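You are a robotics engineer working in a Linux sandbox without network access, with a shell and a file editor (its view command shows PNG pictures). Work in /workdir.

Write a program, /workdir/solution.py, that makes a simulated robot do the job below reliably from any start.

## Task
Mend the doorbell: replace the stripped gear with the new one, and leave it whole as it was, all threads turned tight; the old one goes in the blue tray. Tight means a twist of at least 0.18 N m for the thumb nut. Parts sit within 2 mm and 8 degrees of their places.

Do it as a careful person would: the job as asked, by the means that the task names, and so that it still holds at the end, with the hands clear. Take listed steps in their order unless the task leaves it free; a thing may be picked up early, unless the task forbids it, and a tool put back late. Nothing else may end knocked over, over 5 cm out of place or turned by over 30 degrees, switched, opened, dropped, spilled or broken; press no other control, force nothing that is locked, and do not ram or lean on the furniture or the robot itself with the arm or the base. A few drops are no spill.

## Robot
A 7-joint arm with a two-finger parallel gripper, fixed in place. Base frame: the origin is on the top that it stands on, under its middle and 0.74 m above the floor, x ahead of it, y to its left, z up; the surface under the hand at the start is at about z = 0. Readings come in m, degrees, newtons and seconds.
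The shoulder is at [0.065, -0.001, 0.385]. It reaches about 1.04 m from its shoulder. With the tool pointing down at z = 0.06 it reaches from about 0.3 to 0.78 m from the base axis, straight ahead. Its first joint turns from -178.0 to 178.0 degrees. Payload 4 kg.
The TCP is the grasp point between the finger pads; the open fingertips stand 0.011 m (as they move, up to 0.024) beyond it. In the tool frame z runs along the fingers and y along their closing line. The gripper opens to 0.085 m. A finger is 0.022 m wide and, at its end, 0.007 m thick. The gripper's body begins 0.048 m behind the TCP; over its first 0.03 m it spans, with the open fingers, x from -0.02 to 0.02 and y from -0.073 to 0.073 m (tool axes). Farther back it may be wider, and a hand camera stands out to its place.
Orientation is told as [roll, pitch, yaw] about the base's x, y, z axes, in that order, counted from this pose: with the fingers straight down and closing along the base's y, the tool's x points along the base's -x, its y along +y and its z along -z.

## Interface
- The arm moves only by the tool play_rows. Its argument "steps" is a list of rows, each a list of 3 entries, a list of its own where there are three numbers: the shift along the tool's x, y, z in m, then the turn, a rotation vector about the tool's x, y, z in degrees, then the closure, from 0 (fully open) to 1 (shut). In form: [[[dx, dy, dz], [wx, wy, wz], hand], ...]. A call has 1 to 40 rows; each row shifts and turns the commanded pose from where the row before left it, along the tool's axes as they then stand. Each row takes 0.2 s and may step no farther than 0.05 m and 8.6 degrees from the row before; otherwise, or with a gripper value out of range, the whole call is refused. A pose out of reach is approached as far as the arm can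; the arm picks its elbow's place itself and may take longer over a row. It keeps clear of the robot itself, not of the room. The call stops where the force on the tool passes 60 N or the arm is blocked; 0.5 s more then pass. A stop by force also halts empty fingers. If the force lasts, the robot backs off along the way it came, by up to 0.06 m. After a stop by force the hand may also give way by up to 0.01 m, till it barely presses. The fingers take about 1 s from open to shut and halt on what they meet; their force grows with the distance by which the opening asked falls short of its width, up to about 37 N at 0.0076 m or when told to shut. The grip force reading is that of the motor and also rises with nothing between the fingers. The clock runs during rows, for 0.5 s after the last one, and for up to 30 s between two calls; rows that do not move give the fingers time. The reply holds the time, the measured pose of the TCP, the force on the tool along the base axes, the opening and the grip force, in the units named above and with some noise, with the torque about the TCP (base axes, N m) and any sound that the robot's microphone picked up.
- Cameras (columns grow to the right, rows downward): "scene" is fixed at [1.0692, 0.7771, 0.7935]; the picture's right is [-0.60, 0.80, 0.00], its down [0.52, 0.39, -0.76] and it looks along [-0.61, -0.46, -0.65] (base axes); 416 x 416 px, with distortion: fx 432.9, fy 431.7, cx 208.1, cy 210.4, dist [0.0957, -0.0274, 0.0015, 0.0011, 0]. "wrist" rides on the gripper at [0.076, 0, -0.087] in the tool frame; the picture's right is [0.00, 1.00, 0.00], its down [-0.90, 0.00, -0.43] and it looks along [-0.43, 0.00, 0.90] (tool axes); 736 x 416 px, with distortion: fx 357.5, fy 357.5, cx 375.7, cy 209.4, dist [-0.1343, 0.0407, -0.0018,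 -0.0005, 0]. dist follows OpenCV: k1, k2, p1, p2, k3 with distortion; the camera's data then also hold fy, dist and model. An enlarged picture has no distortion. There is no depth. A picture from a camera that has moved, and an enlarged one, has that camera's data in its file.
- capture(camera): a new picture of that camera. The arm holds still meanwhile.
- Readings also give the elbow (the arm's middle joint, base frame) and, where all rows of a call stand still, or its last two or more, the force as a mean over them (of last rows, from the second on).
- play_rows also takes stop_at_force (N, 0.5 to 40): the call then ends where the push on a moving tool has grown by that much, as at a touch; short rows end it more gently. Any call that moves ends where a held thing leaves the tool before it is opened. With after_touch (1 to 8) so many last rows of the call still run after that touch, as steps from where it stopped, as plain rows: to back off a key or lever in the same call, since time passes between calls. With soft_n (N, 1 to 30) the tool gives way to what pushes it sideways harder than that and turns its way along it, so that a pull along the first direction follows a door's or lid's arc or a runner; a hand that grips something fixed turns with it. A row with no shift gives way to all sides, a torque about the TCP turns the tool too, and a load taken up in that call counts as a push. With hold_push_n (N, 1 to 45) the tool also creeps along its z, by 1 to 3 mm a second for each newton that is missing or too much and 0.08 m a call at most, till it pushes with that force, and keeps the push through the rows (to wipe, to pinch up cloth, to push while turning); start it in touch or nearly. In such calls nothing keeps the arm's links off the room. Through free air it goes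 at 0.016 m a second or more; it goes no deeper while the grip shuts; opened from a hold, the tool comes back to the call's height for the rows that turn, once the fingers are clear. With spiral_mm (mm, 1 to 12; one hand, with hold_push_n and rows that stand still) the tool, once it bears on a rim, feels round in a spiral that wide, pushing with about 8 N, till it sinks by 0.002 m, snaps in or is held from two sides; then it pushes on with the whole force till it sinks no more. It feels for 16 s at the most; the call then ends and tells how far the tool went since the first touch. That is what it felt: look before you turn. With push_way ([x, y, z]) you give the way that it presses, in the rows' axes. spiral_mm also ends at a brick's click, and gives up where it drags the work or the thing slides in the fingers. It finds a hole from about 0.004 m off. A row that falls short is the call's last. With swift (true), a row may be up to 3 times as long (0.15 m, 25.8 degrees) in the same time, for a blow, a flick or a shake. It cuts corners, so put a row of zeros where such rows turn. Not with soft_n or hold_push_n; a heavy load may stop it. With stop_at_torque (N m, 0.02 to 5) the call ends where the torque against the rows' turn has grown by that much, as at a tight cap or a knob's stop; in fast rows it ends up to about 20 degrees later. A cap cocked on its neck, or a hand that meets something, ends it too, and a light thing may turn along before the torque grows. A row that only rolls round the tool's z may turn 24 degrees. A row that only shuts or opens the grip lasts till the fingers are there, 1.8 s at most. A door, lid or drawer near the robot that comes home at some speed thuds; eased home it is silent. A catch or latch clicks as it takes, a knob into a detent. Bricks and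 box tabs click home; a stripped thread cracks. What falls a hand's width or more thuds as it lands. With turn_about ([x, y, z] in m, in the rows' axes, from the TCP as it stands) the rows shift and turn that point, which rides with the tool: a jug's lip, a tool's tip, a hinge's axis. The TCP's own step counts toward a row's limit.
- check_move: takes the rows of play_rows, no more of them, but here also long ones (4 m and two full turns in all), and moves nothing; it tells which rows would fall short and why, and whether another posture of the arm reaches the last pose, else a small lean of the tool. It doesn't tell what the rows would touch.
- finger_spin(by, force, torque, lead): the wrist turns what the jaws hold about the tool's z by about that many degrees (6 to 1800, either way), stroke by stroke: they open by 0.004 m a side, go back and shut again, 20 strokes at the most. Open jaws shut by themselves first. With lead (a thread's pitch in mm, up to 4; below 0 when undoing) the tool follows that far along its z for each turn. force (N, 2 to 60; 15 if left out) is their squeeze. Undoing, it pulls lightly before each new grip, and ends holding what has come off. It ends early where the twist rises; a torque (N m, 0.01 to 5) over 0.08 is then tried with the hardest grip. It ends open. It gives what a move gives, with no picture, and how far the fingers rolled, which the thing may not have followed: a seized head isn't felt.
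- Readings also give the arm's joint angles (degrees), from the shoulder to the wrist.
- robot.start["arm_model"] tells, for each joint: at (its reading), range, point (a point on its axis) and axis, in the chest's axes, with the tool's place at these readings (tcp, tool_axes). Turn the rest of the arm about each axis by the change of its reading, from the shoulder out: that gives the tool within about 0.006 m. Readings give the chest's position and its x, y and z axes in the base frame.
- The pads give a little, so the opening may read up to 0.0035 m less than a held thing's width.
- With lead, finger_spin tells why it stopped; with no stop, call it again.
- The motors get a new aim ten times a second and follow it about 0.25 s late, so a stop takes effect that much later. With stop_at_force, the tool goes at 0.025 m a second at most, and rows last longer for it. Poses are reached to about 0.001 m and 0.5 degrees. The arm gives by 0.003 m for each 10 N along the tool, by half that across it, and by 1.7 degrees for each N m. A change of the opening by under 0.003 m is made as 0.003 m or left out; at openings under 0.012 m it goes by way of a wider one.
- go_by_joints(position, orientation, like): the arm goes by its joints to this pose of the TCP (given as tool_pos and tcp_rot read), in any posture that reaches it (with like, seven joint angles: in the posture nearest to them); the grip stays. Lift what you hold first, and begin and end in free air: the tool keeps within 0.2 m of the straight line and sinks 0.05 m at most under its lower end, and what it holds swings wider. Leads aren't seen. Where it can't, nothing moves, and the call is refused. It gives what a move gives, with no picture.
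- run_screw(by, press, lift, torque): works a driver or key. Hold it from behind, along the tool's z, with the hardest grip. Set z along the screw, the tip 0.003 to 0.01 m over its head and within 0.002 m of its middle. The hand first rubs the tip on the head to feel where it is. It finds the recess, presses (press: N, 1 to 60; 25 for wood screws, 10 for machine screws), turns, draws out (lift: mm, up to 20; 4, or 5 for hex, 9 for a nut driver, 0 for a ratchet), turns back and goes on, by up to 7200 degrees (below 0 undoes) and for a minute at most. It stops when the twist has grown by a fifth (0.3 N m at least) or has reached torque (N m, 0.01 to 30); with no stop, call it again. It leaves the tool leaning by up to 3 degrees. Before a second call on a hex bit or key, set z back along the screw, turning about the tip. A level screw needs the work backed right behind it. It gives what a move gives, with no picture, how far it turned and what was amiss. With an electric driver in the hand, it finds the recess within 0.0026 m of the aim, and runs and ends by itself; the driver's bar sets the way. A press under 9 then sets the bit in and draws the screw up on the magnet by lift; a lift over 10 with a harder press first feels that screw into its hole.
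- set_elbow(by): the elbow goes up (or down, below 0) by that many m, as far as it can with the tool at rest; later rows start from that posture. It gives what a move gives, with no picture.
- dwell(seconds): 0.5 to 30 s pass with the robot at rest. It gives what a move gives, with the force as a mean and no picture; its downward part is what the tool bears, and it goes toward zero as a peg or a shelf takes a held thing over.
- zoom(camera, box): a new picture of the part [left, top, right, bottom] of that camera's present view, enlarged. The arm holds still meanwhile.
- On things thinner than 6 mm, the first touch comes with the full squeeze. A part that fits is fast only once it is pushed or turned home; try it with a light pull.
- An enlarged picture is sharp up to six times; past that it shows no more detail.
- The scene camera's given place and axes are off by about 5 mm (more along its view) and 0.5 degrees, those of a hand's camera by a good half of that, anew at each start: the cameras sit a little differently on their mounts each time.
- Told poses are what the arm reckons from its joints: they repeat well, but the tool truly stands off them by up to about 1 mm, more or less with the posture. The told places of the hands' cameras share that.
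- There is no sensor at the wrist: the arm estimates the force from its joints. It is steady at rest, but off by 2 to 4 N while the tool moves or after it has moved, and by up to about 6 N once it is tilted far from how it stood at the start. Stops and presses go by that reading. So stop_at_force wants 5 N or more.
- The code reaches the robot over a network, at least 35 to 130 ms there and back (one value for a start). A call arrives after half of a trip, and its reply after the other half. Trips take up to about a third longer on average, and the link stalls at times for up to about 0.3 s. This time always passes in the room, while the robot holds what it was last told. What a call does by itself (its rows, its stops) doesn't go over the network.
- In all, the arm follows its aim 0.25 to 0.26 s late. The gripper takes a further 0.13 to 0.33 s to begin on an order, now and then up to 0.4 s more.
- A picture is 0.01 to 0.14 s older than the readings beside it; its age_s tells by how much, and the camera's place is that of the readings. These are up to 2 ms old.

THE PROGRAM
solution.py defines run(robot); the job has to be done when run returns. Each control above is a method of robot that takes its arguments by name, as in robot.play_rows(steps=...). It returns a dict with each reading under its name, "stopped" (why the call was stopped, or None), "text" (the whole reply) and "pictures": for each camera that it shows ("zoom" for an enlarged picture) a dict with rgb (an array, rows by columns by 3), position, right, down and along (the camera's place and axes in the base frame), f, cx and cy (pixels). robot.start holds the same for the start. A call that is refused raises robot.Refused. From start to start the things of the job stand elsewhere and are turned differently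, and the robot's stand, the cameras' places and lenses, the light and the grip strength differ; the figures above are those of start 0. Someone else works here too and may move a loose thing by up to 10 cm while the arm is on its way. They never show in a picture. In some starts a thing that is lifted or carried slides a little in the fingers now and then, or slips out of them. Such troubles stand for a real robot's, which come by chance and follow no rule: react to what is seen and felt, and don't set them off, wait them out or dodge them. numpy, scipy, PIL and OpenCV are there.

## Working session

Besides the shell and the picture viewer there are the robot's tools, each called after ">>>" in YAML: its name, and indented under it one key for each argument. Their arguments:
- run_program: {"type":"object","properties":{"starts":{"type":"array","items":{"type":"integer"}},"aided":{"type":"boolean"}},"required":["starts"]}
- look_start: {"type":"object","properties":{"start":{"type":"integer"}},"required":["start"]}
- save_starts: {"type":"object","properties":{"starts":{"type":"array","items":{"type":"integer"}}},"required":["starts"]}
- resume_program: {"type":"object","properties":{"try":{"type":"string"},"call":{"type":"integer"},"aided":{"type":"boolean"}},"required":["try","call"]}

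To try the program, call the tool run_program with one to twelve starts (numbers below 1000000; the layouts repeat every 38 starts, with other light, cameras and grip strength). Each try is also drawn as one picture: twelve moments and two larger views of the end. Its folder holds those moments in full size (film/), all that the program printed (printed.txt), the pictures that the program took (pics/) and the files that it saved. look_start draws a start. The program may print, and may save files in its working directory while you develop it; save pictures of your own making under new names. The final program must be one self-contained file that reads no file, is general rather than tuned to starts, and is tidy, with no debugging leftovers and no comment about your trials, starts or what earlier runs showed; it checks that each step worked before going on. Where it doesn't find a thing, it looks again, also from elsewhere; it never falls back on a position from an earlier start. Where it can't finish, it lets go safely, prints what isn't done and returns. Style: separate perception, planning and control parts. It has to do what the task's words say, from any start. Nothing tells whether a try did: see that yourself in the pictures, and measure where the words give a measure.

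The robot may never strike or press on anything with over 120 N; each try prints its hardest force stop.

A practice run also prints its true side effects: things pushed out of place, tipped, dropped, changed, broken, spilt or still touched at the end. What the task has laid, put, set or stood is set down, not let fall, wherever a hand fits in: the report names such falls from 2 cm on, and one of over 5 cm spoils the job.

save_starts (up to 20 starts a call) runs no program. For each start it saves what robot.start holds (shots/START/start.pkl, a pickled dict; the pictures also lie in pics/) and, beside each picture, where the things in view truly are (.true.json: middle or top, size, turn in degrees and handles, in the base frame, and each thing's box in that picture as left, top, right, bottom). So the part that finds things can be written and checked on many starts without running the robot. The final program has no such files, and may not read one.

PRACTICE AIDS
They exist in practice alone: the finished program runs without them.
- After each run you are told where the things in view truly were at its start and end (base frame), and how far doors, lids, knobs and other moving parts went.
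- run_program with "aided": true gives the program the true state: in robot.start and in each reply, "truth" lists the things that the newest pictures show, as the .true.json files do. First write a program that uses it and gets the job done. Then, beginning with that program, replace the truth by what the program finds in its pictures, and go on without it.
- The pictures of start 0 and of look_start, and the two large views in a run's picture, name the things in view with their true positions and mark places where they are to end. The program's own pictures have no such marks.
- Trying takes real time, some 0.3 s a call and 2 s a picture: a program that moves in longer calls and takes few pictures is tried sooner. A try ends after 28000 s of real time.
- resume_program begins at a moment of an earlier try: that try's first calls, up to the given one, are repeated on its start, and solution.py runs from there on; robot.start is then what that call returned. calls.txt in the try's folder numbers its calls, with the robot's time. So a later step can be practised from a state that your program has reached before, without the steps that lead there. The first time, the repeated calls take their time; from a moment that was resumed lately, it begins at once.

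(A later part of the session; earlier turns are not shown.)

```bash
cd /workdir && ls dev dev/src dev/src_v1 && wc -l dev/src/*.py && cat dev/src/00_head.py dev/src/10_things.py
```

```text
dev:
a.png
b.png
build.sh
core_test.py
e1.py
ld.py
lib.py
m0.png
m1.png
m2.png
m3.png
mont.py
montage.py
pk.py
shim.py
src
src_v1
t_cal.py
t_col.py
t_dims.py
t_fit.py
t_loc.py
t_over.py
t_plan.py
t_prof.py
t_rect.py
t_scene.py
t_survey.py
t_tmp.py
tl.sh
x.sh
x1.py
x2.py
x3.py

dev/src:
00_head.py
10_things.py
20_perception.py
30_planning.py
40_control.py
50_job.py

dev/src_v1:
00_head.py
10_things.py
20_perception.py
30_planning.py
40_control.py
50_job.py
   58 dev/src/00_head.py
  253 dev/src/10_things.py
  376 dev/src/20_perception.py
  224 dev/src/30_planning.py
  164 dev/src/40_control.py
  436 dev/src/50_job.py
 1511 total
"""Mend the doorbell: take it apart, swap the stripped gear for the new one, and put it together.

The file has five parts: what is known of the things, perception, planning, control, and the job.
Lengths are in metres and angles in degrees, in the base frame unless said otherwise.
"""
import copy
import math
from dataclasses import dataclass, replace

import cv2
import numpy as np
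from scipy.optimize import least_squares
from scipy.spatial.transform import Rotation

UP = np.array([0.0, 0.0, 1.0])


class Failure(Exception):
    """The job can't go on."""


def turn(axis, degrees):
    return Rotation.from_euler(axis, degrees, degrees=True).as_matrix()


def turn_about(axis, degrees):
    return Rotation.from_rotvec(degrees * np.asarray(axis, float), degrees=True).as_matrix()


def unit(vectors):
    return np.asarray(vectors) / np.linalg.norm(vectors, axis=-1, keepdims=True)


def between(a, b):
    """The angle between two unit vectors."""
    return math.degrees(math.acos(max(-1.0, min(1.0, float(a @ b)))))


def wrap(angle, period=360.0):
    return (angle + period / 2) % period - period / 2


def heading(degrees):
    return np.array([math.cos(math.radians(degrees)), math.sin(math.radians(degrees))])


def bearing(vector):
    return math.degrees(math.atan2(vector[1], vector[0]))


def at(place, z):
    return np.array([place[0], place[1], z], float)


def apart(a, b):
    return math.hypot(a[0] - b[0], a[1] - b[1])


# ---------------------------------------------------------------------------------------------
# What is known of the things. A thing's origin is the middle of its foot.
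# ---------------------------------------------------------------------------------------------

@dataclass(frozen=True, eq=False)
class Pose:
    p: np.ndarray
    R: np.ndarray

    @staticmethod
    def flat(place, z, yaw=0.0):
        return Pose(at(place, z), turn("z", yaw))

    @property
    def yaw(self):
        return bearing(self.R[:, 0])

    @property
    def lean(self):
        """The angle between z and the upward vertical."""
        return between(self.R[:, 2], UP)

    def __matmul__(self, other):
        return Pose(self.p + self.R @ other.p, self.R @ other.R)

    def inverse(self):
        return Pose(-self.R.T @ self.p, self.R.T)

    def shifted(self, shift):
        return Pose(self.p + shift, self.R)

    def lifted_to(self, z):
        return Pose(at(self.p, z), self.R)

    def place(self, points):
        return self.p + points @ self.R.T


@dataclass(frozen=True)
class Solid:
    """A convex body: a profile of (radius, z) swept round a rectangle with these half sides."""
    profile: tuple
    half: tuple = (0, 0)
    centre: tuple = (0, 0)

    def sides(self):
        """Each stretch of the profile: its two ends and its outward normal."""
        ends = np.array(self.profile)
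        for a, b in zip(ends, ends[1:]):
            yield a, b, unit([b[1] - a[1], a[0] - b[0]])

    def distance(self, points):
        off = np.abs(points[..., :2] - self.centre) - self.half
        radius = np.linalg.norm(np.maximum(off, 0), axis=-1) + np.minimum(off.max(-1), 0)
        z = points[..., 2]
        aside = np.max([(radius - a[0]) * n[0] + (z - a[1]) * n[1] for a, _, n in self.sides()], 0)
        beyond = np.maximum(self.profile[0][1] - z, z - self.profile[-1][1])
        inside = np.minimum(np.maximum(aside, beyond), 0)
        return np.hypot(np.maximum(aside, 0), np.maximum(beyond, 0)) + inside

    def hull(self):
        ways = np.array([heading(angle) for angle in range(5, 360, 10)])
        return np.array([at(self.centre + np.sign(way) * self.half + radius * way, z)
                         for radius, z in self.profile for way in ways])


def disc(radius, low, high, x=0.0):
    return Solid(((radius, low), (radius, high)), centre=(x, 0))


def block(length, width, low, high, x=0.0, y=0.0):
    return Solid(((0, low), (0, high)), (length / 2, width / 2), (x, y))


def chain(corners, z, step=0.001):
    """Points along a closed line of edges, each with the edge's way."""
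    corners = np.asarray(corners, float)
    rows = []
    for a, b in zip(corners, np.roll(corners, -1, 0)):
        count = max(1, round(np.linalg.norm(b - a) / step))
        rows += [(*(a + (b - a) * (i + 0.5) / count), z, *unit(b - a), 0) for i in range(count)]
    return np.array(rows)


def polygon(radius, sides, z, step=0.001, x=0.0):
    return chain([radius * heading(360 * i / sides) + (x, 0) for i in range(sides)], z, step)


def ring(radius, z, sides=48, x=0.0):
    return polygon(radius / math.cos(math.pi / sides), sides, z, 1.0, x)


def rectangle(length, width, z, step=0.001):
    return chain(np.array([(1, 1), (-1, 1), (-1, -1), (1, -1)]) * (length / 2, width / 2), z, step)


def square(side, z, step=0.001):
    return rectangle(side, side, z, step)


def teeth(count, tip, z):
    flank = [(tip - 0.0047, 0.0015), (tip - 0.0023, 0.00135), (tip, 0.00035)]
    tooth = [(x, -y) for x, y in flank] + flank[::-1]
    return chain([turn("z", 360 * i / count)[:2, :2] @ corner
                  for i in range(count) for corner in tooth], z, 0.003)


class Shape:
    """A body made of solids, with its sharp edges and the round solids that show a contour."""

    def __init__(self, solids, edges=(), rounded=()):
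        self.solids = (*solids, *rounded)
        self.edges = np.vstack([np.empty((0, 6)), *edges])
        self.bands = np.array([(*(a + (b - a) * t), *normal) for solid in rounded
                               for a, b, normal in solid.sides()
                               for t in np.arange(0.0005, math.dist(a, b), 0.001) / math.dist(a, b)])
        self.hull = np.vstack([solid.hull() for solid in self.solids])
        self.middle = (self.hull.min(0) + self.hull.max(0)) / 2
        self.radius = np.linalg.norm(self.hull - self.middle, axis=1).max()
        self._outlines = {}

    @property
    def lever(self):
        """How far most edges lie from the axis."""
        return np.sort(np.hypot(*self.edges[:, :2].T))[3 * len(self.edges) // 4]

    def distance(self, points):
        return np.min([solid.distance(points) for solid in self.solids], axis=0)

    def contour(self, eye):
        """The points at which the line of sight grazes the round solids, with the contour's way."""
        radius, z, out, up = self.bands.reshape(-1, 4).T
        cos = (out * radius + up * (z - eye[2])) / (out * max(math.hypot(*eye[:2]), 1e-6))
        rows = []
        for side in (1, -1):
            angle = math.atan2(eye[1], eye[0]) + side * np.arccos(np.clip(cos, -1, 1))
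            x, y = np.cos(angle), np.sin(angle)
            points = np.stack([radius * x, radius * y, z], -1)
            ways = np.cross(np.stack([out * x, out * y, up], -1), unit(eye - points))
            rows.append(np.hstack([points, ways])[np.abs(cos) < 1])
        return np.vstack(rows)

    def outline(self, eye):
        """The points and ways of the edges that are seen from a place in the body's own frame."""
        key = tuple(np.rint(eye / 0.015))
        if key not in self._outlines:
            eye = 0.015 * np.array(key)
            rows = np.vstack([self.edges, self.contour(eye)])
            depths = 0.001 * 1.6 ** np.arange(1, 9)[:, None, None]
            rays = rows[:, :3] + depths * unit(eye - rows[:, :3])
            self._outlines[key] = rows[self.distance(rays).min(0) > -0.0002]
        return self._outlines[key]


@dataclass(frozen=True)
class Band:
    """Where the fingers take a part; heights count from the end that points away from the hand."""
    tip: float              # the fingertips come down to this height
    width: float            # between the fingers
    flipped: bool = False   # for a hand that comes from the part's underside


@dataclass(frozen=True, eq=False)
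class Part:
    name: str
    shape: Shape
    colour: str
    symmetry: float     # the shape repeats after this turn
    grips: tuple        # turns from the part's x to the tool's x at which it can be gripped
    bands: tuple
    opening: float      # of the fingers on their way to it and from it
    seat_z: float       # of its foot, in the whole bell
    clear_z: float      # of its foot, just free of what it is put on

    @property
    def height(self):
        return 2 * self.shape.middle[2]

    @property
    def radius(self):
        return np.hypot(*self.shape.hull[:, :2].T).max()

    def middle(self, pose):
        return pose.place(self.shape.middle)

    def lowest(self, pose):
        return pose.place(self.shape.hull)[:, 2].min()


NUT_SHAPE = Shape(
    [],
    [polygon(0.013, 12, 0.014), polygon(0.013, 12, 0.004), ring(0.008, 0, 32), ring(0.004, 0, 16)],
    [disc(0.008, 0, 0.004), disc(0.0125, 0.004, 0.014),
     Solid(((0.0088, 0.014), (0.0088, 0.017), (0.008, 0.0195), (0.0055, 0.023), (0.002, 0.0249)))])
GONG_SHAPE = Shape(
    [],
    [ring(0.012, 0.046), ring(0.013, 0.045), ring(0.013, 0.036), ring(0.0032, 0.046, 16),
     ring(0.0525, 0, 72)],
    [Solid(((0.013, 0.036), (0.013, 0.045), (0.012, 0.046))),
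     Solid(((0.0525, 0), (0.052, 0.008), (0.0485, 0.017), (0.042, 0.025), (0.03, 0.032),
            (0.013, 0.036)))])
STRIKER_SHAPE = Shape(
    [block(0.028, 0.028, 0.0012, 0.0088), block(0.0766, 0.014, 0, 0.0025),
     *(disc(0.008, 0.0025, 0.0075, x) for x in (-0.034, 0.034)), disc(0.001, 0, 0.01)],
    [square(0.028, 0.0093), square(0.028, 0.0007), square(0.0212, 0.01), square(0.0212, 0),
     square(0.0186, 0.0088), square(0.0186, 0.0012),
     *(ring(r, z, sides, x) for x in (-0.034, 0.034) for r, z, sides in
       ((0.003, 0.009, 16), (0.008, 0.007, 32))),
     [row for row in rectangle(0.0766, 0.014, 0.0005, 0.0015) if abs(row[0]) > 0.015]])
PINION_SHAPE = Shape(
    [disc(0.0115, 0, 0.0095), block(0.018, 0.018, 0.013, 0.022), block(0.016, 0.016, 0.022, 0.023),
     disc(0.0136, 0.004, 0.005)],
    [ring(0.017, 0.0127, 72), ring(0.017, 0.0096, 72), ring(0.00745, 0.023), ring(0.00745, 0),
     square(0.018, 0.022), square(0.016, 0.023), square(0.018, 0.013), teeth(12, 0.0136, 0)],
    [disc(0.017, 0.0096, 0.0127)])
GEAR_SHAPE = Shape(
    [disc(0.018, 0.001, 0.007), disc(0.013, 0, 0.008)],
    [teeth(16, 0.018, z) for z in (0, 0.008)] + [square(0.0096, z, 0.0008) for z in (0, 0.008)]
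    + [square(0.0074, z, 0.0008) for z in (0.001, 0.007)])

ANY_WAY = tuple(range(0, 360, 15))
NUT = Part("thumb nut", NUT_SHAPE, "steel", 30, ANY_WAY,
           (Band(0.0033, 0.026), Band(0.009, 0.026, True)), 0.038, 0.082, 0.0915)
GONG = Part("gong", GONG_SHAPE, "brass", 0, ANY_WAY,
            (Band(0.0377, 0.026),), 0.042, 0.036, 0.0915)
STRIKER = Part("striker", STRIKER_SHAPE, "red", 180, (0, 180),
               (Band(0.0025, 0.028), Band(0.0025, 0.028, True)), 0.042, 0.040, 0.0915)
PINION = Part("pinion", PINION_SHAPE, "steel", 90, (0, 90, 180, 270),
              (Band(0.015, 0.018), Band(0.015, 0.027, True)), 0.033, 0.027, 0.0915)
NEW_GEAR = Part("new gear", GEAR_SHAPE, "brass", 90, tuple(11.25 * i for i in range(1, 32, 2)),
                (Band(0.001, 0.0355),), 0.049, 0.027, 0.037)
OLD_GEAR = replace(NEW_GEAR, name="stripped gear", colour="brown")

BOARD_TOP, PLATE_TOP, POST_TOP = 0.019, 0.024, 0.092
BASE = Shape(
    [block(0.168, 0.136, 0, BOARD_TOP), block(0.222, 0.022, 0, 0.006), disc(0.059, 0, PLATE_TOP),
     disc(0.007, 0, 0.072), disc(0.003, 0, POST_TOP)],
    [rectangle(0.168, 0.136, BOARD_TOP, 0.003)])
SPINDLE = Shape([block(0.007, 0.007, 0, 0.036)])
GEAR_DISTANCE = 0.029           # from the post to the spindle
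PITCH = 0.001                   # of the nut's thread
THREAD_TURN = 6 * 360 + 9       # from tight to free

TRAY_SIZE = (0.14, 0.10)
TRAY_FLOOR, TRAY_RIM = 0.004, 0.025
TRAY = Shape([block(*TRAY_SIZE, 0, TRAY_FLOOR),
              *(block(0.008, TRAY_SIZE[1], 0, TRAY_RIM, x=x) for x in (-0.067, 0.067)),
              *(block(TRAY_SIZE[0], 0.008, 0, TRAY_RIM, y=y) for y in (-0.047, 0.047))])

SHEET_WIDTH, SHEET_HEIGHT = 0.42, 0.265     # the leaflet, which leans back on a stand
SHEET_LEAN, SHEET_DEPTH = 0.134, 0.195
```

```bash
cd /workdir && cat dev/src/20_perception.py
```

```text
# ---------------------------------------------------------------------------------------------
# Perception
# ---------------------------------------------------------------------------------------------

CELL = 0.003        # of a map of the table
SURE = 0.08         # the least score at which a fitted outline is taken for the part


def sample(image, pixels):
    pixels = pixels.astype(np.float32)
    return cv2.remap(image, pixels[..., 0], pixels[..., 1], cv2.INTER_LINEAR)


class View:
    """A picture with its camera; mount corrects the camera's place, along its own axes."""

    def __init__(self, picture, mount=(0, 0, 0), opening=None):
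        self.rgb = np.asarray(picture["rgb"])
        self.axes = np.array([picture["right"], picture["down"], picture["along"]], float)
        self.origin = np.array(picture["position"], float) + np.array(mount) @ self.axes
        self.focal = np.array([picture["f"], picture.get("fy", picture["f"])], float)
        self.middle = np.array([picture["cx"], picture["cy"]], float)
        self.dist = picture.get("dist")
        self.opening = opening      # of the fingers, where they are in the picture
        self._edges = {}

    def slopes(self, points):
        local = (np.asarray(points) - self.origin) @ self.axes.T
        depth = np.maximum(local[..., 2], 1e-3)
        return local[..., 0] / depth, local[..., 1] / depth

    def project(self, points):
        x, y = self.slopes(points)
        if self.dist is not None:
            k1, k2, p1, p2, k3 = self.dist
            r2 = np.minimum(x * x + y * y, 2.5)
            gain = 1 + r2 * (k1 + r2 * (k2 + r2 * k3))
            x, y = (x * gain + 2 * p1 * x * y + p2 * (r2 + 2 * x * x),
                    y * gain + p1 * (r2 + 2 * y * y) + 2 * p2 * x * y)
        return np.stack([x, y], -1) * self.focal + self.middle

    def shows(self, points):
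        """Which points lie in the picture and clear of the fingers."""
        size = np.array(self.rgb.shape[1::-1])
        shown = (np.abs(self.project(points) - size / 2) < size / 2 - 2).all(-1)
        if self.opening is not None:
            x, y = self.slopes(points)
            shown &= (y < 0.04) | (np.abs(x) < 4 * (self.opening - 0.02))
        return shown

    def hues(self):
        """Warmth, yellow against purple, and brightness, each as a log ratio."""
        smooth = cv2.GaussianBlur(self.rgb.astype(np.float32), (0, 0), 1.0)
        red, green, blue = cv2.split(np.log(smooth + 4))
        return np.dstack([red - blue, green - (red + blue) / 2, (red + green + blue) / 3])

    def edges(self, blur):
        """The strength of edges, times the cosine and sine of twice their normal's angle."""
        blur = round(1.25 ** round(math.log(max(blur, 1), 1.25)), 1)
        if blur not in self._edges:
            image = cv2.GaussianBlur(np.log(self.rgb.astype(np.float32) + 25), (0, 0), blur)
            gx = cv2.Sobel(image, cv2.CV_32F, 1, 0) * (blur / 8)
            gy = cv2.Sobel(image, cv2.CV_32F, 0, 1) * (blur / 8)
            xx, yy, xy = (gx * gx).sum(2), (gy * gy).sum(2), (gx * gy).sum(2)
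            field = np.dstack([xx - yy, 2 * xy]) / ((xx + yy + 1e-4) ** 0.75)[..., None]
            self._edges[blur] = field - cv2.GaussianBlur(field, (0, 0), 4 * blur)
        return self._edges[blur]

    def support(self, shape, places, R, step):
        """How well the picture bears out the shape, turned by R, with its middle at each place."""
        middle = places.mean(0)
        rows = shape.outline((self.origin - middle) @ R + shape.middle)
        rows = rows[::max(1, round(len(rows) * step / 0.2))]
        points = middle + (rows[:, :3] - shape.middle) @ R.T
        pixels, onward = self.project([points, points + 1e-4 * rows[:, 3:] @ R.T])
        angle = 2 * np.arctan2(onward[:, 0] - pixels[:, 0], pixels[:, 1] - onward[:, 1])
        depths = (places - self.origin) @ self.axes[2]
        centres = self.project(places)
        layout = np.vstack([(pixels - self.project(middle)).ravel(), np.tile(np.eye(2), len(rows))])
        spots = np.float32(np.c_[depths.mean() / depths, centres]) @ np.float32(layout)
        blur = 0.6 * max(step, 0.00025) * self.focal[0] / depths.mean()
        field = cv2.remap(self.edges(blur), spots.reshape(len(places), -1, 2), None, cv2.INTER_LINEAR)
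        normals = np.float32(np.c_[np.cos(angle), np.sin(angle)])
        return field.reshape(len(places), -1) @ normals.ravel() / len(rows)


def steps(span, step):
    count = math.ceil(span / step - 1e-6)
    return np.arange(-count, count + 1) * step


def lattice(middle, step, shift, upward=UP, rise=0.0):
    """Places round middle: a step apart to the side, and a step times upward apart in height."""
    sideways = np.stack(np.meshgrid(steps(shift, step), steps(shift, step), [0]), -1)
    heights = steps(rise / upward[2], step)[:, None] * upward
    return middle + (sideways.reshape(-1, 1, 3) + heights).reshape(-1, 3)


@dataclass(frozen=True)
class Matcher:
    """Lays a shape on the edges of some views. Its poses are those of the shape's middle.

    The shape is free to shift sideways, and may be free to rise along a way, to spin about its
    own z, and to tilt about hinges, which are ways in the base frame.
    """
    views: list
    shape: Shape
    upward: np.ndarray
    rises: bool
    spins: bool
    hinges: tuple

    def angle(self, step):
        """The turn that moves the shape's edges by about a step."""
        return math.degrees(step / self.shape.lever)

    def scan(self, places, turns, step, each=1):
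        """Scores with their poses, best first, with so many for each of the turns."""
        found = []
        for R in turns:
            scores = np.mean([view.support(self.shape, places, R, step) for view in self.views], 0)
            found += [(float(scores[i]), Pose(places[i], R)) for i in np.argsort(-scores)[:each]]
        return ranked(found)

    def distinct(self, found, step, most):
        poses = []
        for _, pose in found:
            if not any(np.linalg.norm(pose.p - other.p) < 2.5 * step
                       and np.abs(pose.R - other.R).max() * self.shape.lever < 2.5 * step
                       for other in poses):
                poses.append(pose)
            if len(poses) == most:
                break
        return poses

    def climb(self, pose, step):
        """Moves a pose uphill by a few steps; gives its new score and the new pose."""
        def look(pose, axis, angles):
            rise = 2 * step * self.upward[2] * self.rises
            turns = [turn_about(axis, angle) @ pose.R for angle in angles]
            return self.scan(lattice(pose.p, step, 2 * step, self.upward, rise), turns, step)[0]

        angles = steps(2, 1) * self.angle(step)
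        for _ in range(2 if self.hinges else 1):
            for hinge in self.hinges:
                _, pose = look(pose, hinge, angles)
            score, pose = look(pose, pose.R[:, 2], angles if self.spins else [0])
        return score, pose

    def aligned(self, pose, step):
        """The matcher with each camera shifted a little, so that all views agree on the pose."""
        places = lattice(pose.p, step, 0.003)
        views = [copy.copy(view) for view in self.views]
        for view in views:
            best = places[view.support(self.shape, places, pose.R, step).argmax()]
            view.origin = view.origin + pose.p - best
        return replace(self, views=views)

    def foot(self, pose):
        return Pose(pose.place(-self.shape.middle), pose.R)


def ranked(found):
    return sorted(found, key=lambda entry: -entry[0])


def fit(view, shape, guess, shift, spin=0.0, rise=0.0, tilt=0.0, hinges=()):
    """The pose near guess at which the shape lies best on the picture's edges, and its score.

    It may lie off by shift to the side, by rise in height, by spin about its own z, and by tilt
    about each of the hinges.
    """
    middle = guess.place(shape.middle)
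    ray = middle - view.origin
    matcher = Matcher([view], shape, 4 * ray / ray[2], rise > 0, spin > 0, tuple(hinges))
    step = min(0.0015, max(0.0007, shift / 16))
    turns = [guess.R @ turn("z", angle) for angle in steps(spin, matcher.angle(step))]
    for hinge in hinges:
        turns = [turn_about(hinge, angle) @ R
                 for angle in steps(tilt, 2 * matcher.angle(step)) for R in turns]
    found = matcher.scan(lattice(middle, step, shift, matcher.upward, rise), turns, step, 8)
    for most in (9, 3, 1, 1):
        poses = matcher.distinct(found, step, most)
        step /= 2
        found = ranked(matcher.climb(pose, step) for pose in poses)
    score, pose = found[0]
    return matcher.foot(pose), score


def attitudes(part, angle):
    """Turns that cover, so far apart, the ways in which a part may lie; a list for each lean."""
    leans = np.linspace(0, 180, 2 * round(90 / angle) + 1)
    rolls = {STRIKER: np.arange(0, 180, angle), PINION: (0, 22.5, 45, 67.5)}.get(part, (0,))
    if part.shape is GEAR_SHAPE:
        leans, rolls = leans[leans < 91], (0, 7.5, 15)
    if part is STRIKER:
        leans = leans[np.abs(leans - 90) > 45]
    return [[turn_about(at(heading(way), 0), lean) @ turn("z", roll) for roll in rolls
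             for way in np.linspace(0, 360, max(1, round(360 * heading(lean)[1] / angle)), False)]
            for lean in leans]


def locate(views, part, middle):
    """The pose and score of a part that lies in any way with its middle near a point."""
    step, angle = (0.002, 10) if part.radius > 0.03 else (0.0015, 15)
    matcher = Matcher(views, part.shape, 1.5 * UP, True, part.symmetry > 0, tuple(np.eye(3)[:2]))
    places = lattice(middle, step, 6 * step, matcher.upward, 6 * step)
    seeds = [seed for turns in attitudes(part, angle)
             for seed in matcher.distinct(matcher.scan(places, turns, step, 4), step, 3)]
    seeds = matcher.distinct(ranked(matcher.climb(seed, step / 2) for seed in seeds), step, 10)

    def polish(pose):
        for fine in (0.0008, 0.0005, 0.0003, 0.0002):
            score, pose = matcher.aligned(pose, fine).climb(pose, fine)
        return score, pose

    score, pose = ranked(map(polish, seeds))[0]
    if part.shape is GEAR_SHAPE:    # it is the same on both faces; its hole tells its turn
        R = pose.R if pose.lean < 90 else pose.R @ turn("x", 180)
        score, pose = ranked(polish(Pose(pose.p, R @ turn("z", 22.5 * i))) for i in range(4))[0]
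    return matcher.foot(pose), score


def solve_mount(sightings, z):
    """From one thing at height z seen from all sides: its place, the mount's error, the misfit."""
    def misfit(x):
        return np.concatenate([pose.p + x[2:] @ view.axes - at(x, z) for view, pose in sightings])

    solution = least_squares(misfit, np.r_[sightings[0][1].p[:2], 0, 0, 0])
    return solution.x[:2], solution.x[2:], float(np.abs(solution.fun).max())


def share(mask, inner, outer):
    """For each cell of a map, the mean of mask over the ring between these radii around it."""
    count = int(outer / CELL)
    distance = np.hypot(*np.mgrid[-count:count + 1, -count:count + 1]) * CELL
    kernel = ((distance >= inner) & (distance <= outer)).astype(np.float32)
    return cv2.filter2D(mask.astype(np.float32), -1, kernel / kernel.sum(),
                        borderType=cv2.BORDER_CONSTANT)


class Grid:
    """The cells of a square map."""

    def __init__(self, centre, half):
        self.line = steps(half, CELL)
        self.centre = np.array(centre[:2], float)
        self.xy = np.stack(np.meshgrid(self.line, self.line), -1) + self.centre

    def plane(self, z):
        return np.dstack([self.xy, np.full(self.xy.shape[:2], z)])

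    def distance(self, place):
        return np.linalg.norm(self.xy - place[:2], axis=-1)

    def read(self, values, points):
        index = np.rint((points[..., :2] - self.xy[0, 0]) / CELL).astype(int)
        index = np.clip(index, 0, len(self.line) - 1)
        return values[index[..., 1], index[..., 0]]

    def peaks(self, score, least, spacing, most=3):
        score, found = score.copy(), []
        while len(found) < most and score.max() > least:
            found.append(self.xy[np.unravel_index(score.argmax(), score.shape)])
            score[self.distance(found[-1]) < spacing] = -1
        return found


def spot_bell(view):
    """The likely places of the bell in a wide view, best first: a brass disc on brown wood."""
    grid = Grid((0, 0), 0.9)
    warm, yellow, _ = cv2.split(view.hues())
    common = np.percentile(yellow, 75)
    masks = (yellow > common + 0.08, (yellow < common - 0.04) & (warm > np.percentile(warm, 75)))
    brass, brown = (sample(mask.astype(np.float32), view.project(grid.plane(z)))
                    * view.shows(grid.plane(z)) for mask, z in zip(masks, (0.05, 0.02)))
    score = share(brass, 0, 0.05) - share(brass, 0.07, 0.11)
    score *= np.sqrt(np.maximum(share(brown, 0.06, 0.10), 0) + 0.02)
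    return grid.peaks(score * (grid.distance((0, 0)) < 0.85), 0.25, 0.1)


COLOURS = {     # by hues taken relative to those of the table
    "table": lambda warm, yellow, bright: (np.abs(warm) < 0.17) & (np.abs(yellow) < 0.04)
    & (bright > -0.8) & (bright < 0.45),
    "paper": lambda warm, yellow, bright: (warm < -0.2) & (warm > -0.6) & (yellow > -0.08)
    & (bright > -0.25),
    "steel": lambda warm, yellow, bright: (warm < -0.16) & (warm > -0.65) & (bright > -1.0),
    "brass": lambda warm, yellow, bright: yellow > 0.06,
    "brown": lambda warm, yellow, bright: (warm > 0.05) & (np.abs(yellow) < 0.1) & (bright < -0.4),
    "red": lambda warm, yellow, bright: (yellow < -0.25) & (warm > 0.2),
    "blue": lambda warm, yellow, bright: warm < -0.58,
}


def table_hues(view, bell):
    """The hues of the bare table: those of most of what lies round the bell."""
    points = np.array([[at(bell + radius * heading(angle), 0) for angle in range(0, 360, 3)]
                       for radius in (0.12, 0.14, 0.16)])
    return np.median(sample(view.hues(), view.project(points))[view.shows(points)], axis=0)


class Mosaic:
    """Views from the hand's camera, laid on a map of the table."""

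    def __init__(self, views, wood, centre, half):
        self.views = views
        self.grid = Grid(centre, half)
        self.hues = []
        for view in views:
            hues = view.hues() - wood
            table = COLOURS["table"](hues[..., 0], hues[..., 1], 0)
            if table.any():
                hues[..., 2] -= np.median(hues[..., 2][table])
            self.hues.append(hues)

    def seen(self, z=0.0):
        return np.any([view.shows(self.grid.plane(z)) for view in self.views], axis=0)

    def coloured(self, colour, z=0.0):
        """For each cell at this height, the share of its views in which it has this colour."""
        points = self.grid.plane(z)
        hits, looks = np.zeros((2, *points.shape[:2]), np.float32)
        for view, hues in zip(self.views, self.hues):
            shown = view.shows(points)
            mask = COLOURS[colour](*cv2.split(hues)).astype(np.float32)
            hits += sample(mask, view.project(points)) * shown
            looks += shown
        return hits / np.maximum(looks, 1)

    def spot(self, part, allowed, z=0.0):
        """The likely places of a part that lies at height z, best first."""
        mask = self.coloured(part.colour, z + part.height / 2)
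        core = min(part.radius, 0.018) if part is not GONG else part.radius
        score = share(mask, 0, core) - share(mask, part.radius + 0.008, part.radius + 0.02)
        return self.grid.peaks(score * allowed, 0.2, part.radius + 0.015)

    def best_box(self, maps, half, yaws):
        """The pose and score of the best match; maps(x, y) gives pairs of a map and its mask."""
        line = steps(half, CELL)
        cells = np.stack(np.meshgrid(line, line), -1)
        best, pose = -math.inf, None
        for yaw in yaws:
            score = sum(cv2.filter2D(values, -1, mask / mask.sum(), borderType=cv2.BORDER_CONSTANT)
                        for values, mask in maps(cells @ heading(yaw), cells @ heading(yaw + 90)))
            if score.max() > best:
                best = float(score.max())
                pose = Pose.flat(self.grid.xy.reshape(-1, 2)[score.argmax()], 0, yaw)
        return pose, best

    def tray(self):
        """The tray's likeliest pose, and a score that is 1 where all of it is seen."""
        z = 0.8 * TRAY_RIM
        blue = (2 * self.coloured("blue", z) - 1) * self.seen(z)

        def maps(x, y):
            beyond = np.maximum(np.abs(x) - TRAY_SIZE[0] / 2, np.abs(y) - TRAY_SIZE[1] / 2)
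            return (blue, beyond < 0), (-np.maximum(blue, 0), (beyond > 0) & (beyond < 0.015))

        return self.best_box(maps, 0.11, range(0, 180, 3))

    def leaflet(self):
        """The middle of the leaflet's front edge, with y pointing back; None where there's none."""
        table = self.coloured("table")
        sheet = cv2.morphologyEx(self.coloured("paper"), cv2.MORPH_CLOSE, np.ones((15, 15))) - table
        half = SHEET_WIDTH / 2

        def maps(x, y):
            behind = (np.abs(x) < half) & (y > 0) & (y < 0.05)
            before = (np.abs(x) < half) & (y > -0.03) & (y < 0)
            ends = (np.abs(np.abs(x) - half) < 0.03) & (y > 0.002) & (y < 0.014)
            return (sheet, behind), (table, before), (table, ends & ~behind), (-table, ends & behind)

        pose, score = self.best_box(maps, half + 0.05, range(0, 360, 2))
        return pose if score > 1.5 else None
```

```bash
cd /workdir && cat dev/src/30_planning.py dev/src/40_control.py
```

```text
# ---------------------------------------------------------------------------------------------
# Planning
# ---------------------------------------------------------------------------------------------

SHOULDER = np.array([0.06, 0.0, 0.385])
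HAND_LENGTH = 0.31      # from the wrist's middle to the TCP
FULL_STRETCH = 0.708    # from the shoulder to the wrist's middle
WRIST_RANGE = 150
TIP = 0.0235            # the fingertips stand this far beyond the TCP
HALF_FINGER = 0.011
LOW_TOP = 0.03          # taken for the height of whatever the map shows that isn't table
LOOSE_TOP = 0.058       # over any part that lies on the table
HIGH = 0.33             # the hand passes over the leaflet at this height


def tool_pose(place, z, facing, tilt=0.0):
    """The fingers down and the camera on the side of facing, to which the fingers lean by tilt."""
    return Pose(at(place, z), turn("z", facing) @ turn("y", -tilt) @ np.diag([1.0, -1.0, -1.0]))


def outward(place):
    return bearing(np.asarray(place)[:2] - SHOULDER[:2])


def wrist_turn(tool):
    return wrap(tool.yaw - outward(tool.p))


def wrist(tool):
    return tool.p - HAND_LENGTH * tool.R[:, 2]


def in_reach(tool, spare=0.0):
    return (np.linalg.norm(wrist(tool) - SHOULDER) < FULL_STRETCH - spare
            and apart(tool.p, SHOULDER) > 0.27 and abs(wrist_turn(tool)) <= WRIST_RANGE)


def nearest_in_reach(place, z):
    """The place nearest to this one over which the upright tool can stand at height z."""
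    far = math.sqrt((FULL_STRETCH - 0.02) ** 2 - (z + HAND_LENGTH - SHOULDER[2]) ** 2)
    return SHOULDER[:2] + np.clip(apart(place, SHOULDER), 0.32, far) * heading(outward(place))


def sweep(a, b):
    """The turn about the vertical from one tool pose to another, within the wrist's range."""
    return wrist_turn(b) - wrist_turn(a) + wrap(outward(b.p) - outward(a.p))


def path(a, b, step, angle):
    """Tool poses from after a up to b, at most a step and an angle apart."""
    swing = sweep(a, b)
    first = turn("z", -a.yaw) @ a.R
    bend = Rotation.from_matrix(first.T @ turn("z", -b.yaw) @ b.R).as_rotvec()
    turning = abs(swing) + math.degrees(np.linalg.norm(bend))
    count = max(1, math.ceil(max(np.linalg.norm(b.p - a.p) / step, turning / angle)))
    return [Pose(a.p + t * (b.p - a.p),
                 turn("z", a.yaw + t * swing) @ first @ Rotation.from_rotvec(t * bend).as_matrix())
            for t in np.arange(1, count + 1) / count]


def hand_points(tool, opening):
    """Points on the fingers, the gripper, the camera, the wrist and the forearm's underside."""
    half = opening / 2
    corners = [(HALF_FINGER, half + 0.007, TIP), (0, half + 0.007, TIP), (HALF_FINGER, half, TIP),
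               (0.012, half + 0.018, 0.005), (0.02, half + 0.032, -0.025), (0.02, 0.073, -0.048),
               (0.04, 0.06, -0.08)]
    points = [(i * x, j * y, z) for x, y, z in corners for i in (1, -1) for j in (1, -1)]
    points += [(x, y, z) for x in (0.055, 0.075, 0.095) for y in steps(0.045, 0.015)
               for z in (-0.07, -0.11)]
    points += [(*(0.05 * heading(a)), z) for a in range(0, 360, 45) for z in steps(0.14, 0.035) - 0.22]
    forearm = wrist(tool) + np.linspace(0, 0.4, 9)[:, None] * (SHOULDER - wrist(tool))
    return np.vstack([tool.place(np.array(points)), forearm - (0, 0, 0.045)])


class Room:
    """What stands on the table: a map of the fixed things, and a list of the loose ones."""

    def __init__(self, bell, mosaic):
        self.bell = bell
        self.bell_top = NUT.seat_z + NUT.height
        self.grid = mosaic.grid
        self.leaflet = mosaic.leaflet()
        self.tray = None
        self.lying = {}         # for each part that is off the bell and not held, its pose
        table = mosaic.coloured("table")
        loose = mosaic.coloured("brass") + mosaic.coloured("blue")
        self.bare = self.distances(table > 0.7)
        self.open = self.distances((table + loose > 0.15) & (self.grid.distance(bell) > 0.065))

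    @staticmethod
    def distances(free):
        """For each cell, how far the nearest one lies that isn't free; specks don't count."""
        free = cv2.morphologyEx(free.astype(np.uint8), cv2.MORPH_CLOSE, np.ones((3, 3)))
        free = np.pad(free[1:-1, 1:-1], 1)
        return (cv2.distanceTransform(free, cv2.DIST_L2, 5) - 0.5) * CELL

    def leaflet_gap(self, points):
        if self.leaflet is None:
            return np.full(points.shape[:-1], 1.0)
        x, y, z = np.moveaxis(self.leaflet.inverse().place(points), -1, 0)
        front = (SHEET_LEAN * z - SHEET_HEIGHT * y) / math.hypot(SHEET_LEAN, SHEET_HEIGHT)
        aside = np.maximum(np.abs(x) - SHEET_WIDTH / 2, 0)
        return np.hypot(aside, np.max([front, y - SHEET_DEPTH, z - SHEET_HEIGHT, 0 * z], axis=0))

    def tray_gap(self, points):
        if self.tray is None:
            return np.full(points.shape[:-1], 1.0)
        local = np.abs(self.tray.inverse().place(points))
        box = (TRAY_SIZE[0] / 2, TRAY_SIZE[1] / 2, TRAY_RIM)
        return np.linalg.norm(np.maximum(local - box, 0), axis=-1)

    def parts_gap(self, points, but=None):
        gap = np.full(points.shape[:-1], 1.0)
        for part, pose in self.lying.items():
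            if part is not but:
                aside = np.linalg.norm(points[..., :2] - pose.p[:2], axis=-1) - part.radius
                above = points[..., 2] - pose.p[2] - part.height
                gap = np.minimum(gap, np.hypot(np.maximum(aside, 0), np.maximum(above, 0)))
        return gap

    def low_gap(self, points, but=None):
        """How far points are from the low things: the bell, the tray and the parts."""
        z = points[..., 2]
        mapped = np.hypot(self.grid.read(self.open, points), np.maximum(z - LOW_TOP, 0))
        aside = np.linalg.norm(points[..., :2] - self.bell, axis=-1)
        bell = [np.hypot(np.maximum(aside - part.radius, 0), np.maximum(z - top, 0))
                for part, top in ((GONG, 0.075), (NUT, self.bell_top))]
        return np.min([mapped, *bell, self.tray_gap(points), self.parts_gap(points, but)], axis=0)

    def passing_height(self, places, radius):
        """The height at which something of this radius passes freely over these places."""
        over_bell = min(apart(place, self.bell) for place in places) < radius + 0.06
        return self.bell_top + 0.012 if over_bell else LOOSE_TOP

    def hand_gap(self, tool, opening):
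        return self.leaflet_gap(hand_points(tool, opening)).min()


@dataclass(frozen=True)
class Grasp:
    grip: float     # the turn from the part's x to the tool's
    tilt: float
    room: float     # left round the hand

    def tool(self, part, pose):
        """The tool at a part; a leaning one grips it with the low corners of the fingers."""
        facing = pose.yaw + self.grip
        cos, sin = heading(self.tilt)
        z = pose.p[2] + part.grip_z + TIP * (cos - 1) + HALF_FINGER * sin
        back = TIP * sin - (0.5 * HALF_FINGER if self.tilt else 0)
        return tool_pose(pose.p[:2] - back * heading(facing), z, facing, self.tilt)


def best_grasp(room, part, pose, grips, tilts=(0,)):
    """Of these grasps, the one that leaves the hand the most room, or None."""
    options = []
    for grasp in (Grasp(grip, tilt, 0) for tilt in tilts for grip in grips):
        tool = grasp.tool(part, pose)
        if not in_reach(tool):
            continue
        points = hand_points(tool, part.opening)
        tall, low = room.leaflet_gap(points).min(), room.low_gap(points, part).min()
        merit = min(tall, 0.03) + 2 * min(low, 0.01) - 4e-5 * abs(wrist_turn(tool)) - 2e-4 * tool.lean
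        if tall > 0.006:
            options.append((merit, replace(grasp, room=min(low, tall - 0.008))))
    return max(options, key=lambda option: option[0])[1] if options else None


def plan_grasp(room, part, pose, wanted):
    """An upright grasp at one of the wanted grips where there is room for it, else any grasp."""
    choices = [best_grasp(room, part, pose, wanted), best_grasp(room, part, pose, part.grips),
               best_grasp(room, part, pose, part.grips, (10, 20, 30, 40))]
    choices = [grasp for grasp in choices if grasp]
    if not choices:
        return None
    return max(choices, key=lambda grasp: min(grasp.room, 0.004))


def plan_spot(room, part, hold, yaw, shun=()):
    """A pose on bare table near the bell for a part that is held so, turned little from yaw."""
    cells = room.grid.plane(0)
    bare = np.min([room.bare, room.tray_gap(cells), room.parts_gap(cells, part) - 0.015], axis=0)
    spare = bare - max(part.radius, 0.03)
    cost = room.grid.distance(room.bell) + 4 * np.maximum(0.03 - spare, 0)
    cost += 2 * np.maximum(0.11 - room.leaflet_gap(cells), 0)
    for place in shun:
        spare[room.grid.distance(place) < 0.04] = 0
    for place in room.grid.peaks(np.where(spare > 0.004, 2 - cost, 0), 0, 0.015, 400):
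        for change in (0, 45, -45, 90, -90):
            spot = Pose.flat(place, 0, yaw + change)
            tool = spot @ hold.inverse()
            upright = tool_pose(place, part.grip_z, tool.yaw)
            if all(in_reach(t, 0.01) and room.hand_gap(t, part.opening) > 0.03 for t in (tool, upright)):
                return spot
    raise Failure(f"there is no free place for the {part.name}")


def plan_route(room, start, goal, opening, below, radius):
    """Tool poses that lead to goal with a load that hangs so far below the TCP and is so wide."""
    def legs(z, *places):
        return [start.lifted_to(z), *(Pose(at(p, z), goal.R) for p in places), goal.lifted_to(z)]

    def height(route):
        places = [pose.p for a, b in zip(route, route[1:]) for pose in path(a, b, 0.01, 360)]
        return room.passing_height(places, radius) + below

    def gap(route):
        return min(min(room.hand_gap(pose, opening),
                       room.leaflet_gap(pose.p - (0, 0, below)) - radius + 0.02)
                   for a, b in zip(route, route[1:]) for pose in path(a, b, 0.03, 15))

    middle = (start.p[:2] + goal.p[:2]) / 2
    detours = [[]] + [[middle + size * heading(angle)] for size in (0.06, 0.12, 0.18)
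                      for angle in range(0, 360, 45)]
    for places in detours:
        z = max(height(legs(0, *places)), min(start.p[2], goal.p[2]))
        route = legs(z, *places)
        route[0], route[-1] = (pose.lifted_to(max(z, pose.p[2])) for pose in (start, goal))
        needed = min(0.025, 0.8 * room.hand_gap(route[0], opening), 0.8 * room.hand_gap(route[-1], opening))
        if all(in_reach(pose) for pose in route[1:-1]) and gap(route) >= needed:
            return route + [goal]
    return legs(HIGH + below - TIP) + [goal]


# ---------------------------------------------------------------------------------------------
# Control
# ---------------------------------------------------------------------------------------------

FULL_OPENING = 0.085


class Blocked(Failure):
    """A move through what was taken for free air was stopped."""


class Lost(Failure):
    """The part isn't in the fingers."""


def reported_pose(reply):
    R = Rotation.from_euler("xyz", reply["tcp_rot"], degrees=True).as_matrix()
    return Pose(np.array(reply["tool_pos"], float), R @ np.diag([-1.0, 1.0, -1.0]))


class Arm:
    """Moves to poses. The robot takes steps from its last aim, so that aim is kept track of."""

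    def __init__(self, robot):
        self.robot = robot
        self.reply = robot.start
        self.aim = self.pose
        self.closure = 0.0
        self.held = None

    @property
    def pose(self):
        return reported_pose(self.reply)

    @property
    def width(self):
        return self.reply["gripper_width"]

    def trust_readings(self, weight=1.0):
        pose = self.pose
        error = Rotation.from_matrix(self.aim.R.T @ pose.R).as_rotvec()
        self.aim = Pose(self.aim.p + weight * (pose.p - self.aim.p),
                        self.aim.R @ Rotation.from_rotvec(weight * error).as_matrix())

    def holds(self, part):
        return abs(self.width - part.width) < 0.004

    def play(self, rows, **stops):
        """Runs the rows, and tells whether they were stopped."""
        for i in range(0, len(rows), 40):
            self.reply = self.robot.play_rows(steps=rows[i:i + 40], **stops)
            if self.reply["stopped"]:
                return True
        return False

    def rows_to(self, poses):
        rows = []
        for pose in poses:
            step = self.aim.inverse() @ pose
            twist = Rotation.from_matrix(step.R).as_rotvec(degrees=True)
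            rows.append([step.p.tolist(), twist.tolist(), self.closure])
            self.aim = pose
        return rows

    def check_load(self):
        if self.held and (self.width < self.held.width - 0.004 or "left" in (self.reply["stopped"] or "")):
            part, self.held = self.held, None
            self.trust_readings()
            raise Lost(f"the {part.name} slipped out of the fingers")

    def move(self, *goals):
        """Goes through free air by way of the goals."""
        poses, step = [self.aim], 0.03 if self.held else 0.045
        for goal in goals:
            if np.linalg.norm(goal.p - poses[-1].p) + np.abs(goal.R - poses[-1].R).max() > 1e-6:
                poses += path(poses[-1], goal, step, 8.2)
        if len(poses) == 1:
            return
        stopped = self.play(self.rows_to(poses[1:]))
        self.check_load()
        off = np.linalg.norm(self.pose.p - self.aim.p)
        self.trust_readings(1.0 if stopped or off > 0.003 else 0.35)
        if stopped or off > 0.02:
            raise Blocked(f"the arm didn't get through: {self.reply['stopped']}")

    def settle(self, goal):
        """Goes to a goal that has to be met closely."""
        for _ in range(3):
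            self.move(goal)
            if apart(self.pose.p, goal.p) < 0.0006:
                break

    def feel(self, z, force):
        """Goes straight up or down to z, and tells whether a touch stopped it on the way."""
        rows = self.rows_to(path(self.aim, self.aim.lifted_to(z), 0.004, 8))
        stopped = self.play(rows, stop_at_force=force)
        self.check_load()
        if stopped:
            self.aim = self.aim.lifted_to(self.pose.p[2])
        return stopped

    def lower(self, z, force, beyond=0.0):
        """Feels its way down to z, or that far beyond; a touch that comes early is tried twice."""
        touched = self.feel(z - beyond, force)
        if touched and self.pose.p[2] > z + 0.002:
            touched = self.feel(z - beyond, force)
        return touched

    def roll(self, degrees, **stops):
        """Turns the tool about its own z, and tells whether the turn was stopped."""
        count = math.ceil(abs(degrees) / 23)
        self.aim = Pose(self.aim.p, self.aim.R @ turn("z", degrees))
        stopped = self.play([[[0, 0, 0], [0, 0, degrees / count], self.closure]] * count, **stops)
        if stopped:
            self.trust_readings()
        return stopped

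    def open(self, width):
        self.held = None
        if self.closure != 1 - width / FULL_OPENING:
            self.closure = 1 - width / FULL_OPENING
            self.play([[[0, 0, 0], [0, 0, 0], self.closure]])

    def shut(self):
        self.closure = 1.0
        self.play([[[0, 0, 0], [0, 0, 0], self.closure]])

    def raise_elbow(self):
        if abs(self.reply["joint angles"][2]) > 25:
            self.reply = self.robot.set_elbow(by=0.2)
            self.trust_readings(0.5)

    def twist_home(self, torque, pitch):
        """Turns what lies between the fingers, and tells whether the twist rose to the torque."""
        self.reply = self.robot.finger_spin(by=60, force=30, torque=torque, lead=1000 * pitch)
        self.trust_readings()
        self.closure = 1 - self.width / FULL_OPENING
        return "torque asked" in self.reply["text"]


class Camera:
    """The camera on the hand."""

    def __init__(self, arm):
        self.arm = arm
        self.mount = np.zeros(3)
        self.first = View(arm.robot.start["pictures"]["wrist"])
        self.first_pose = arm.pose

    def wide(self):
        reply = self.arm.robot.capture(camera="wrist")
        return View(reply["pictures"]["wrist"], self.mount, self.arm.width)

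    def close(self, point, radius):
        """An enlarged view of what lies within radius of a point."""
        point = (self.first_pose @ self.arm.pose.inverse()).place(point)
        size = np.array(self.first.rgb.shape[1::-1])
        pixels = radius * self.first.focal[0] / np.linalg.norm(point - self.first.origin)
        half = size * np.clip(pixels / size[1], 1 / 12, 1 / 2)
        middle = np.clip(self.first.project(point), half, size - half)
        reply = self.arm.robot.zoom(camera="wrist", box=[*map(float, [*(middle - half), *(middle + half)])])
        return View(reply["pictures"]["zoom"], self.mount)
```

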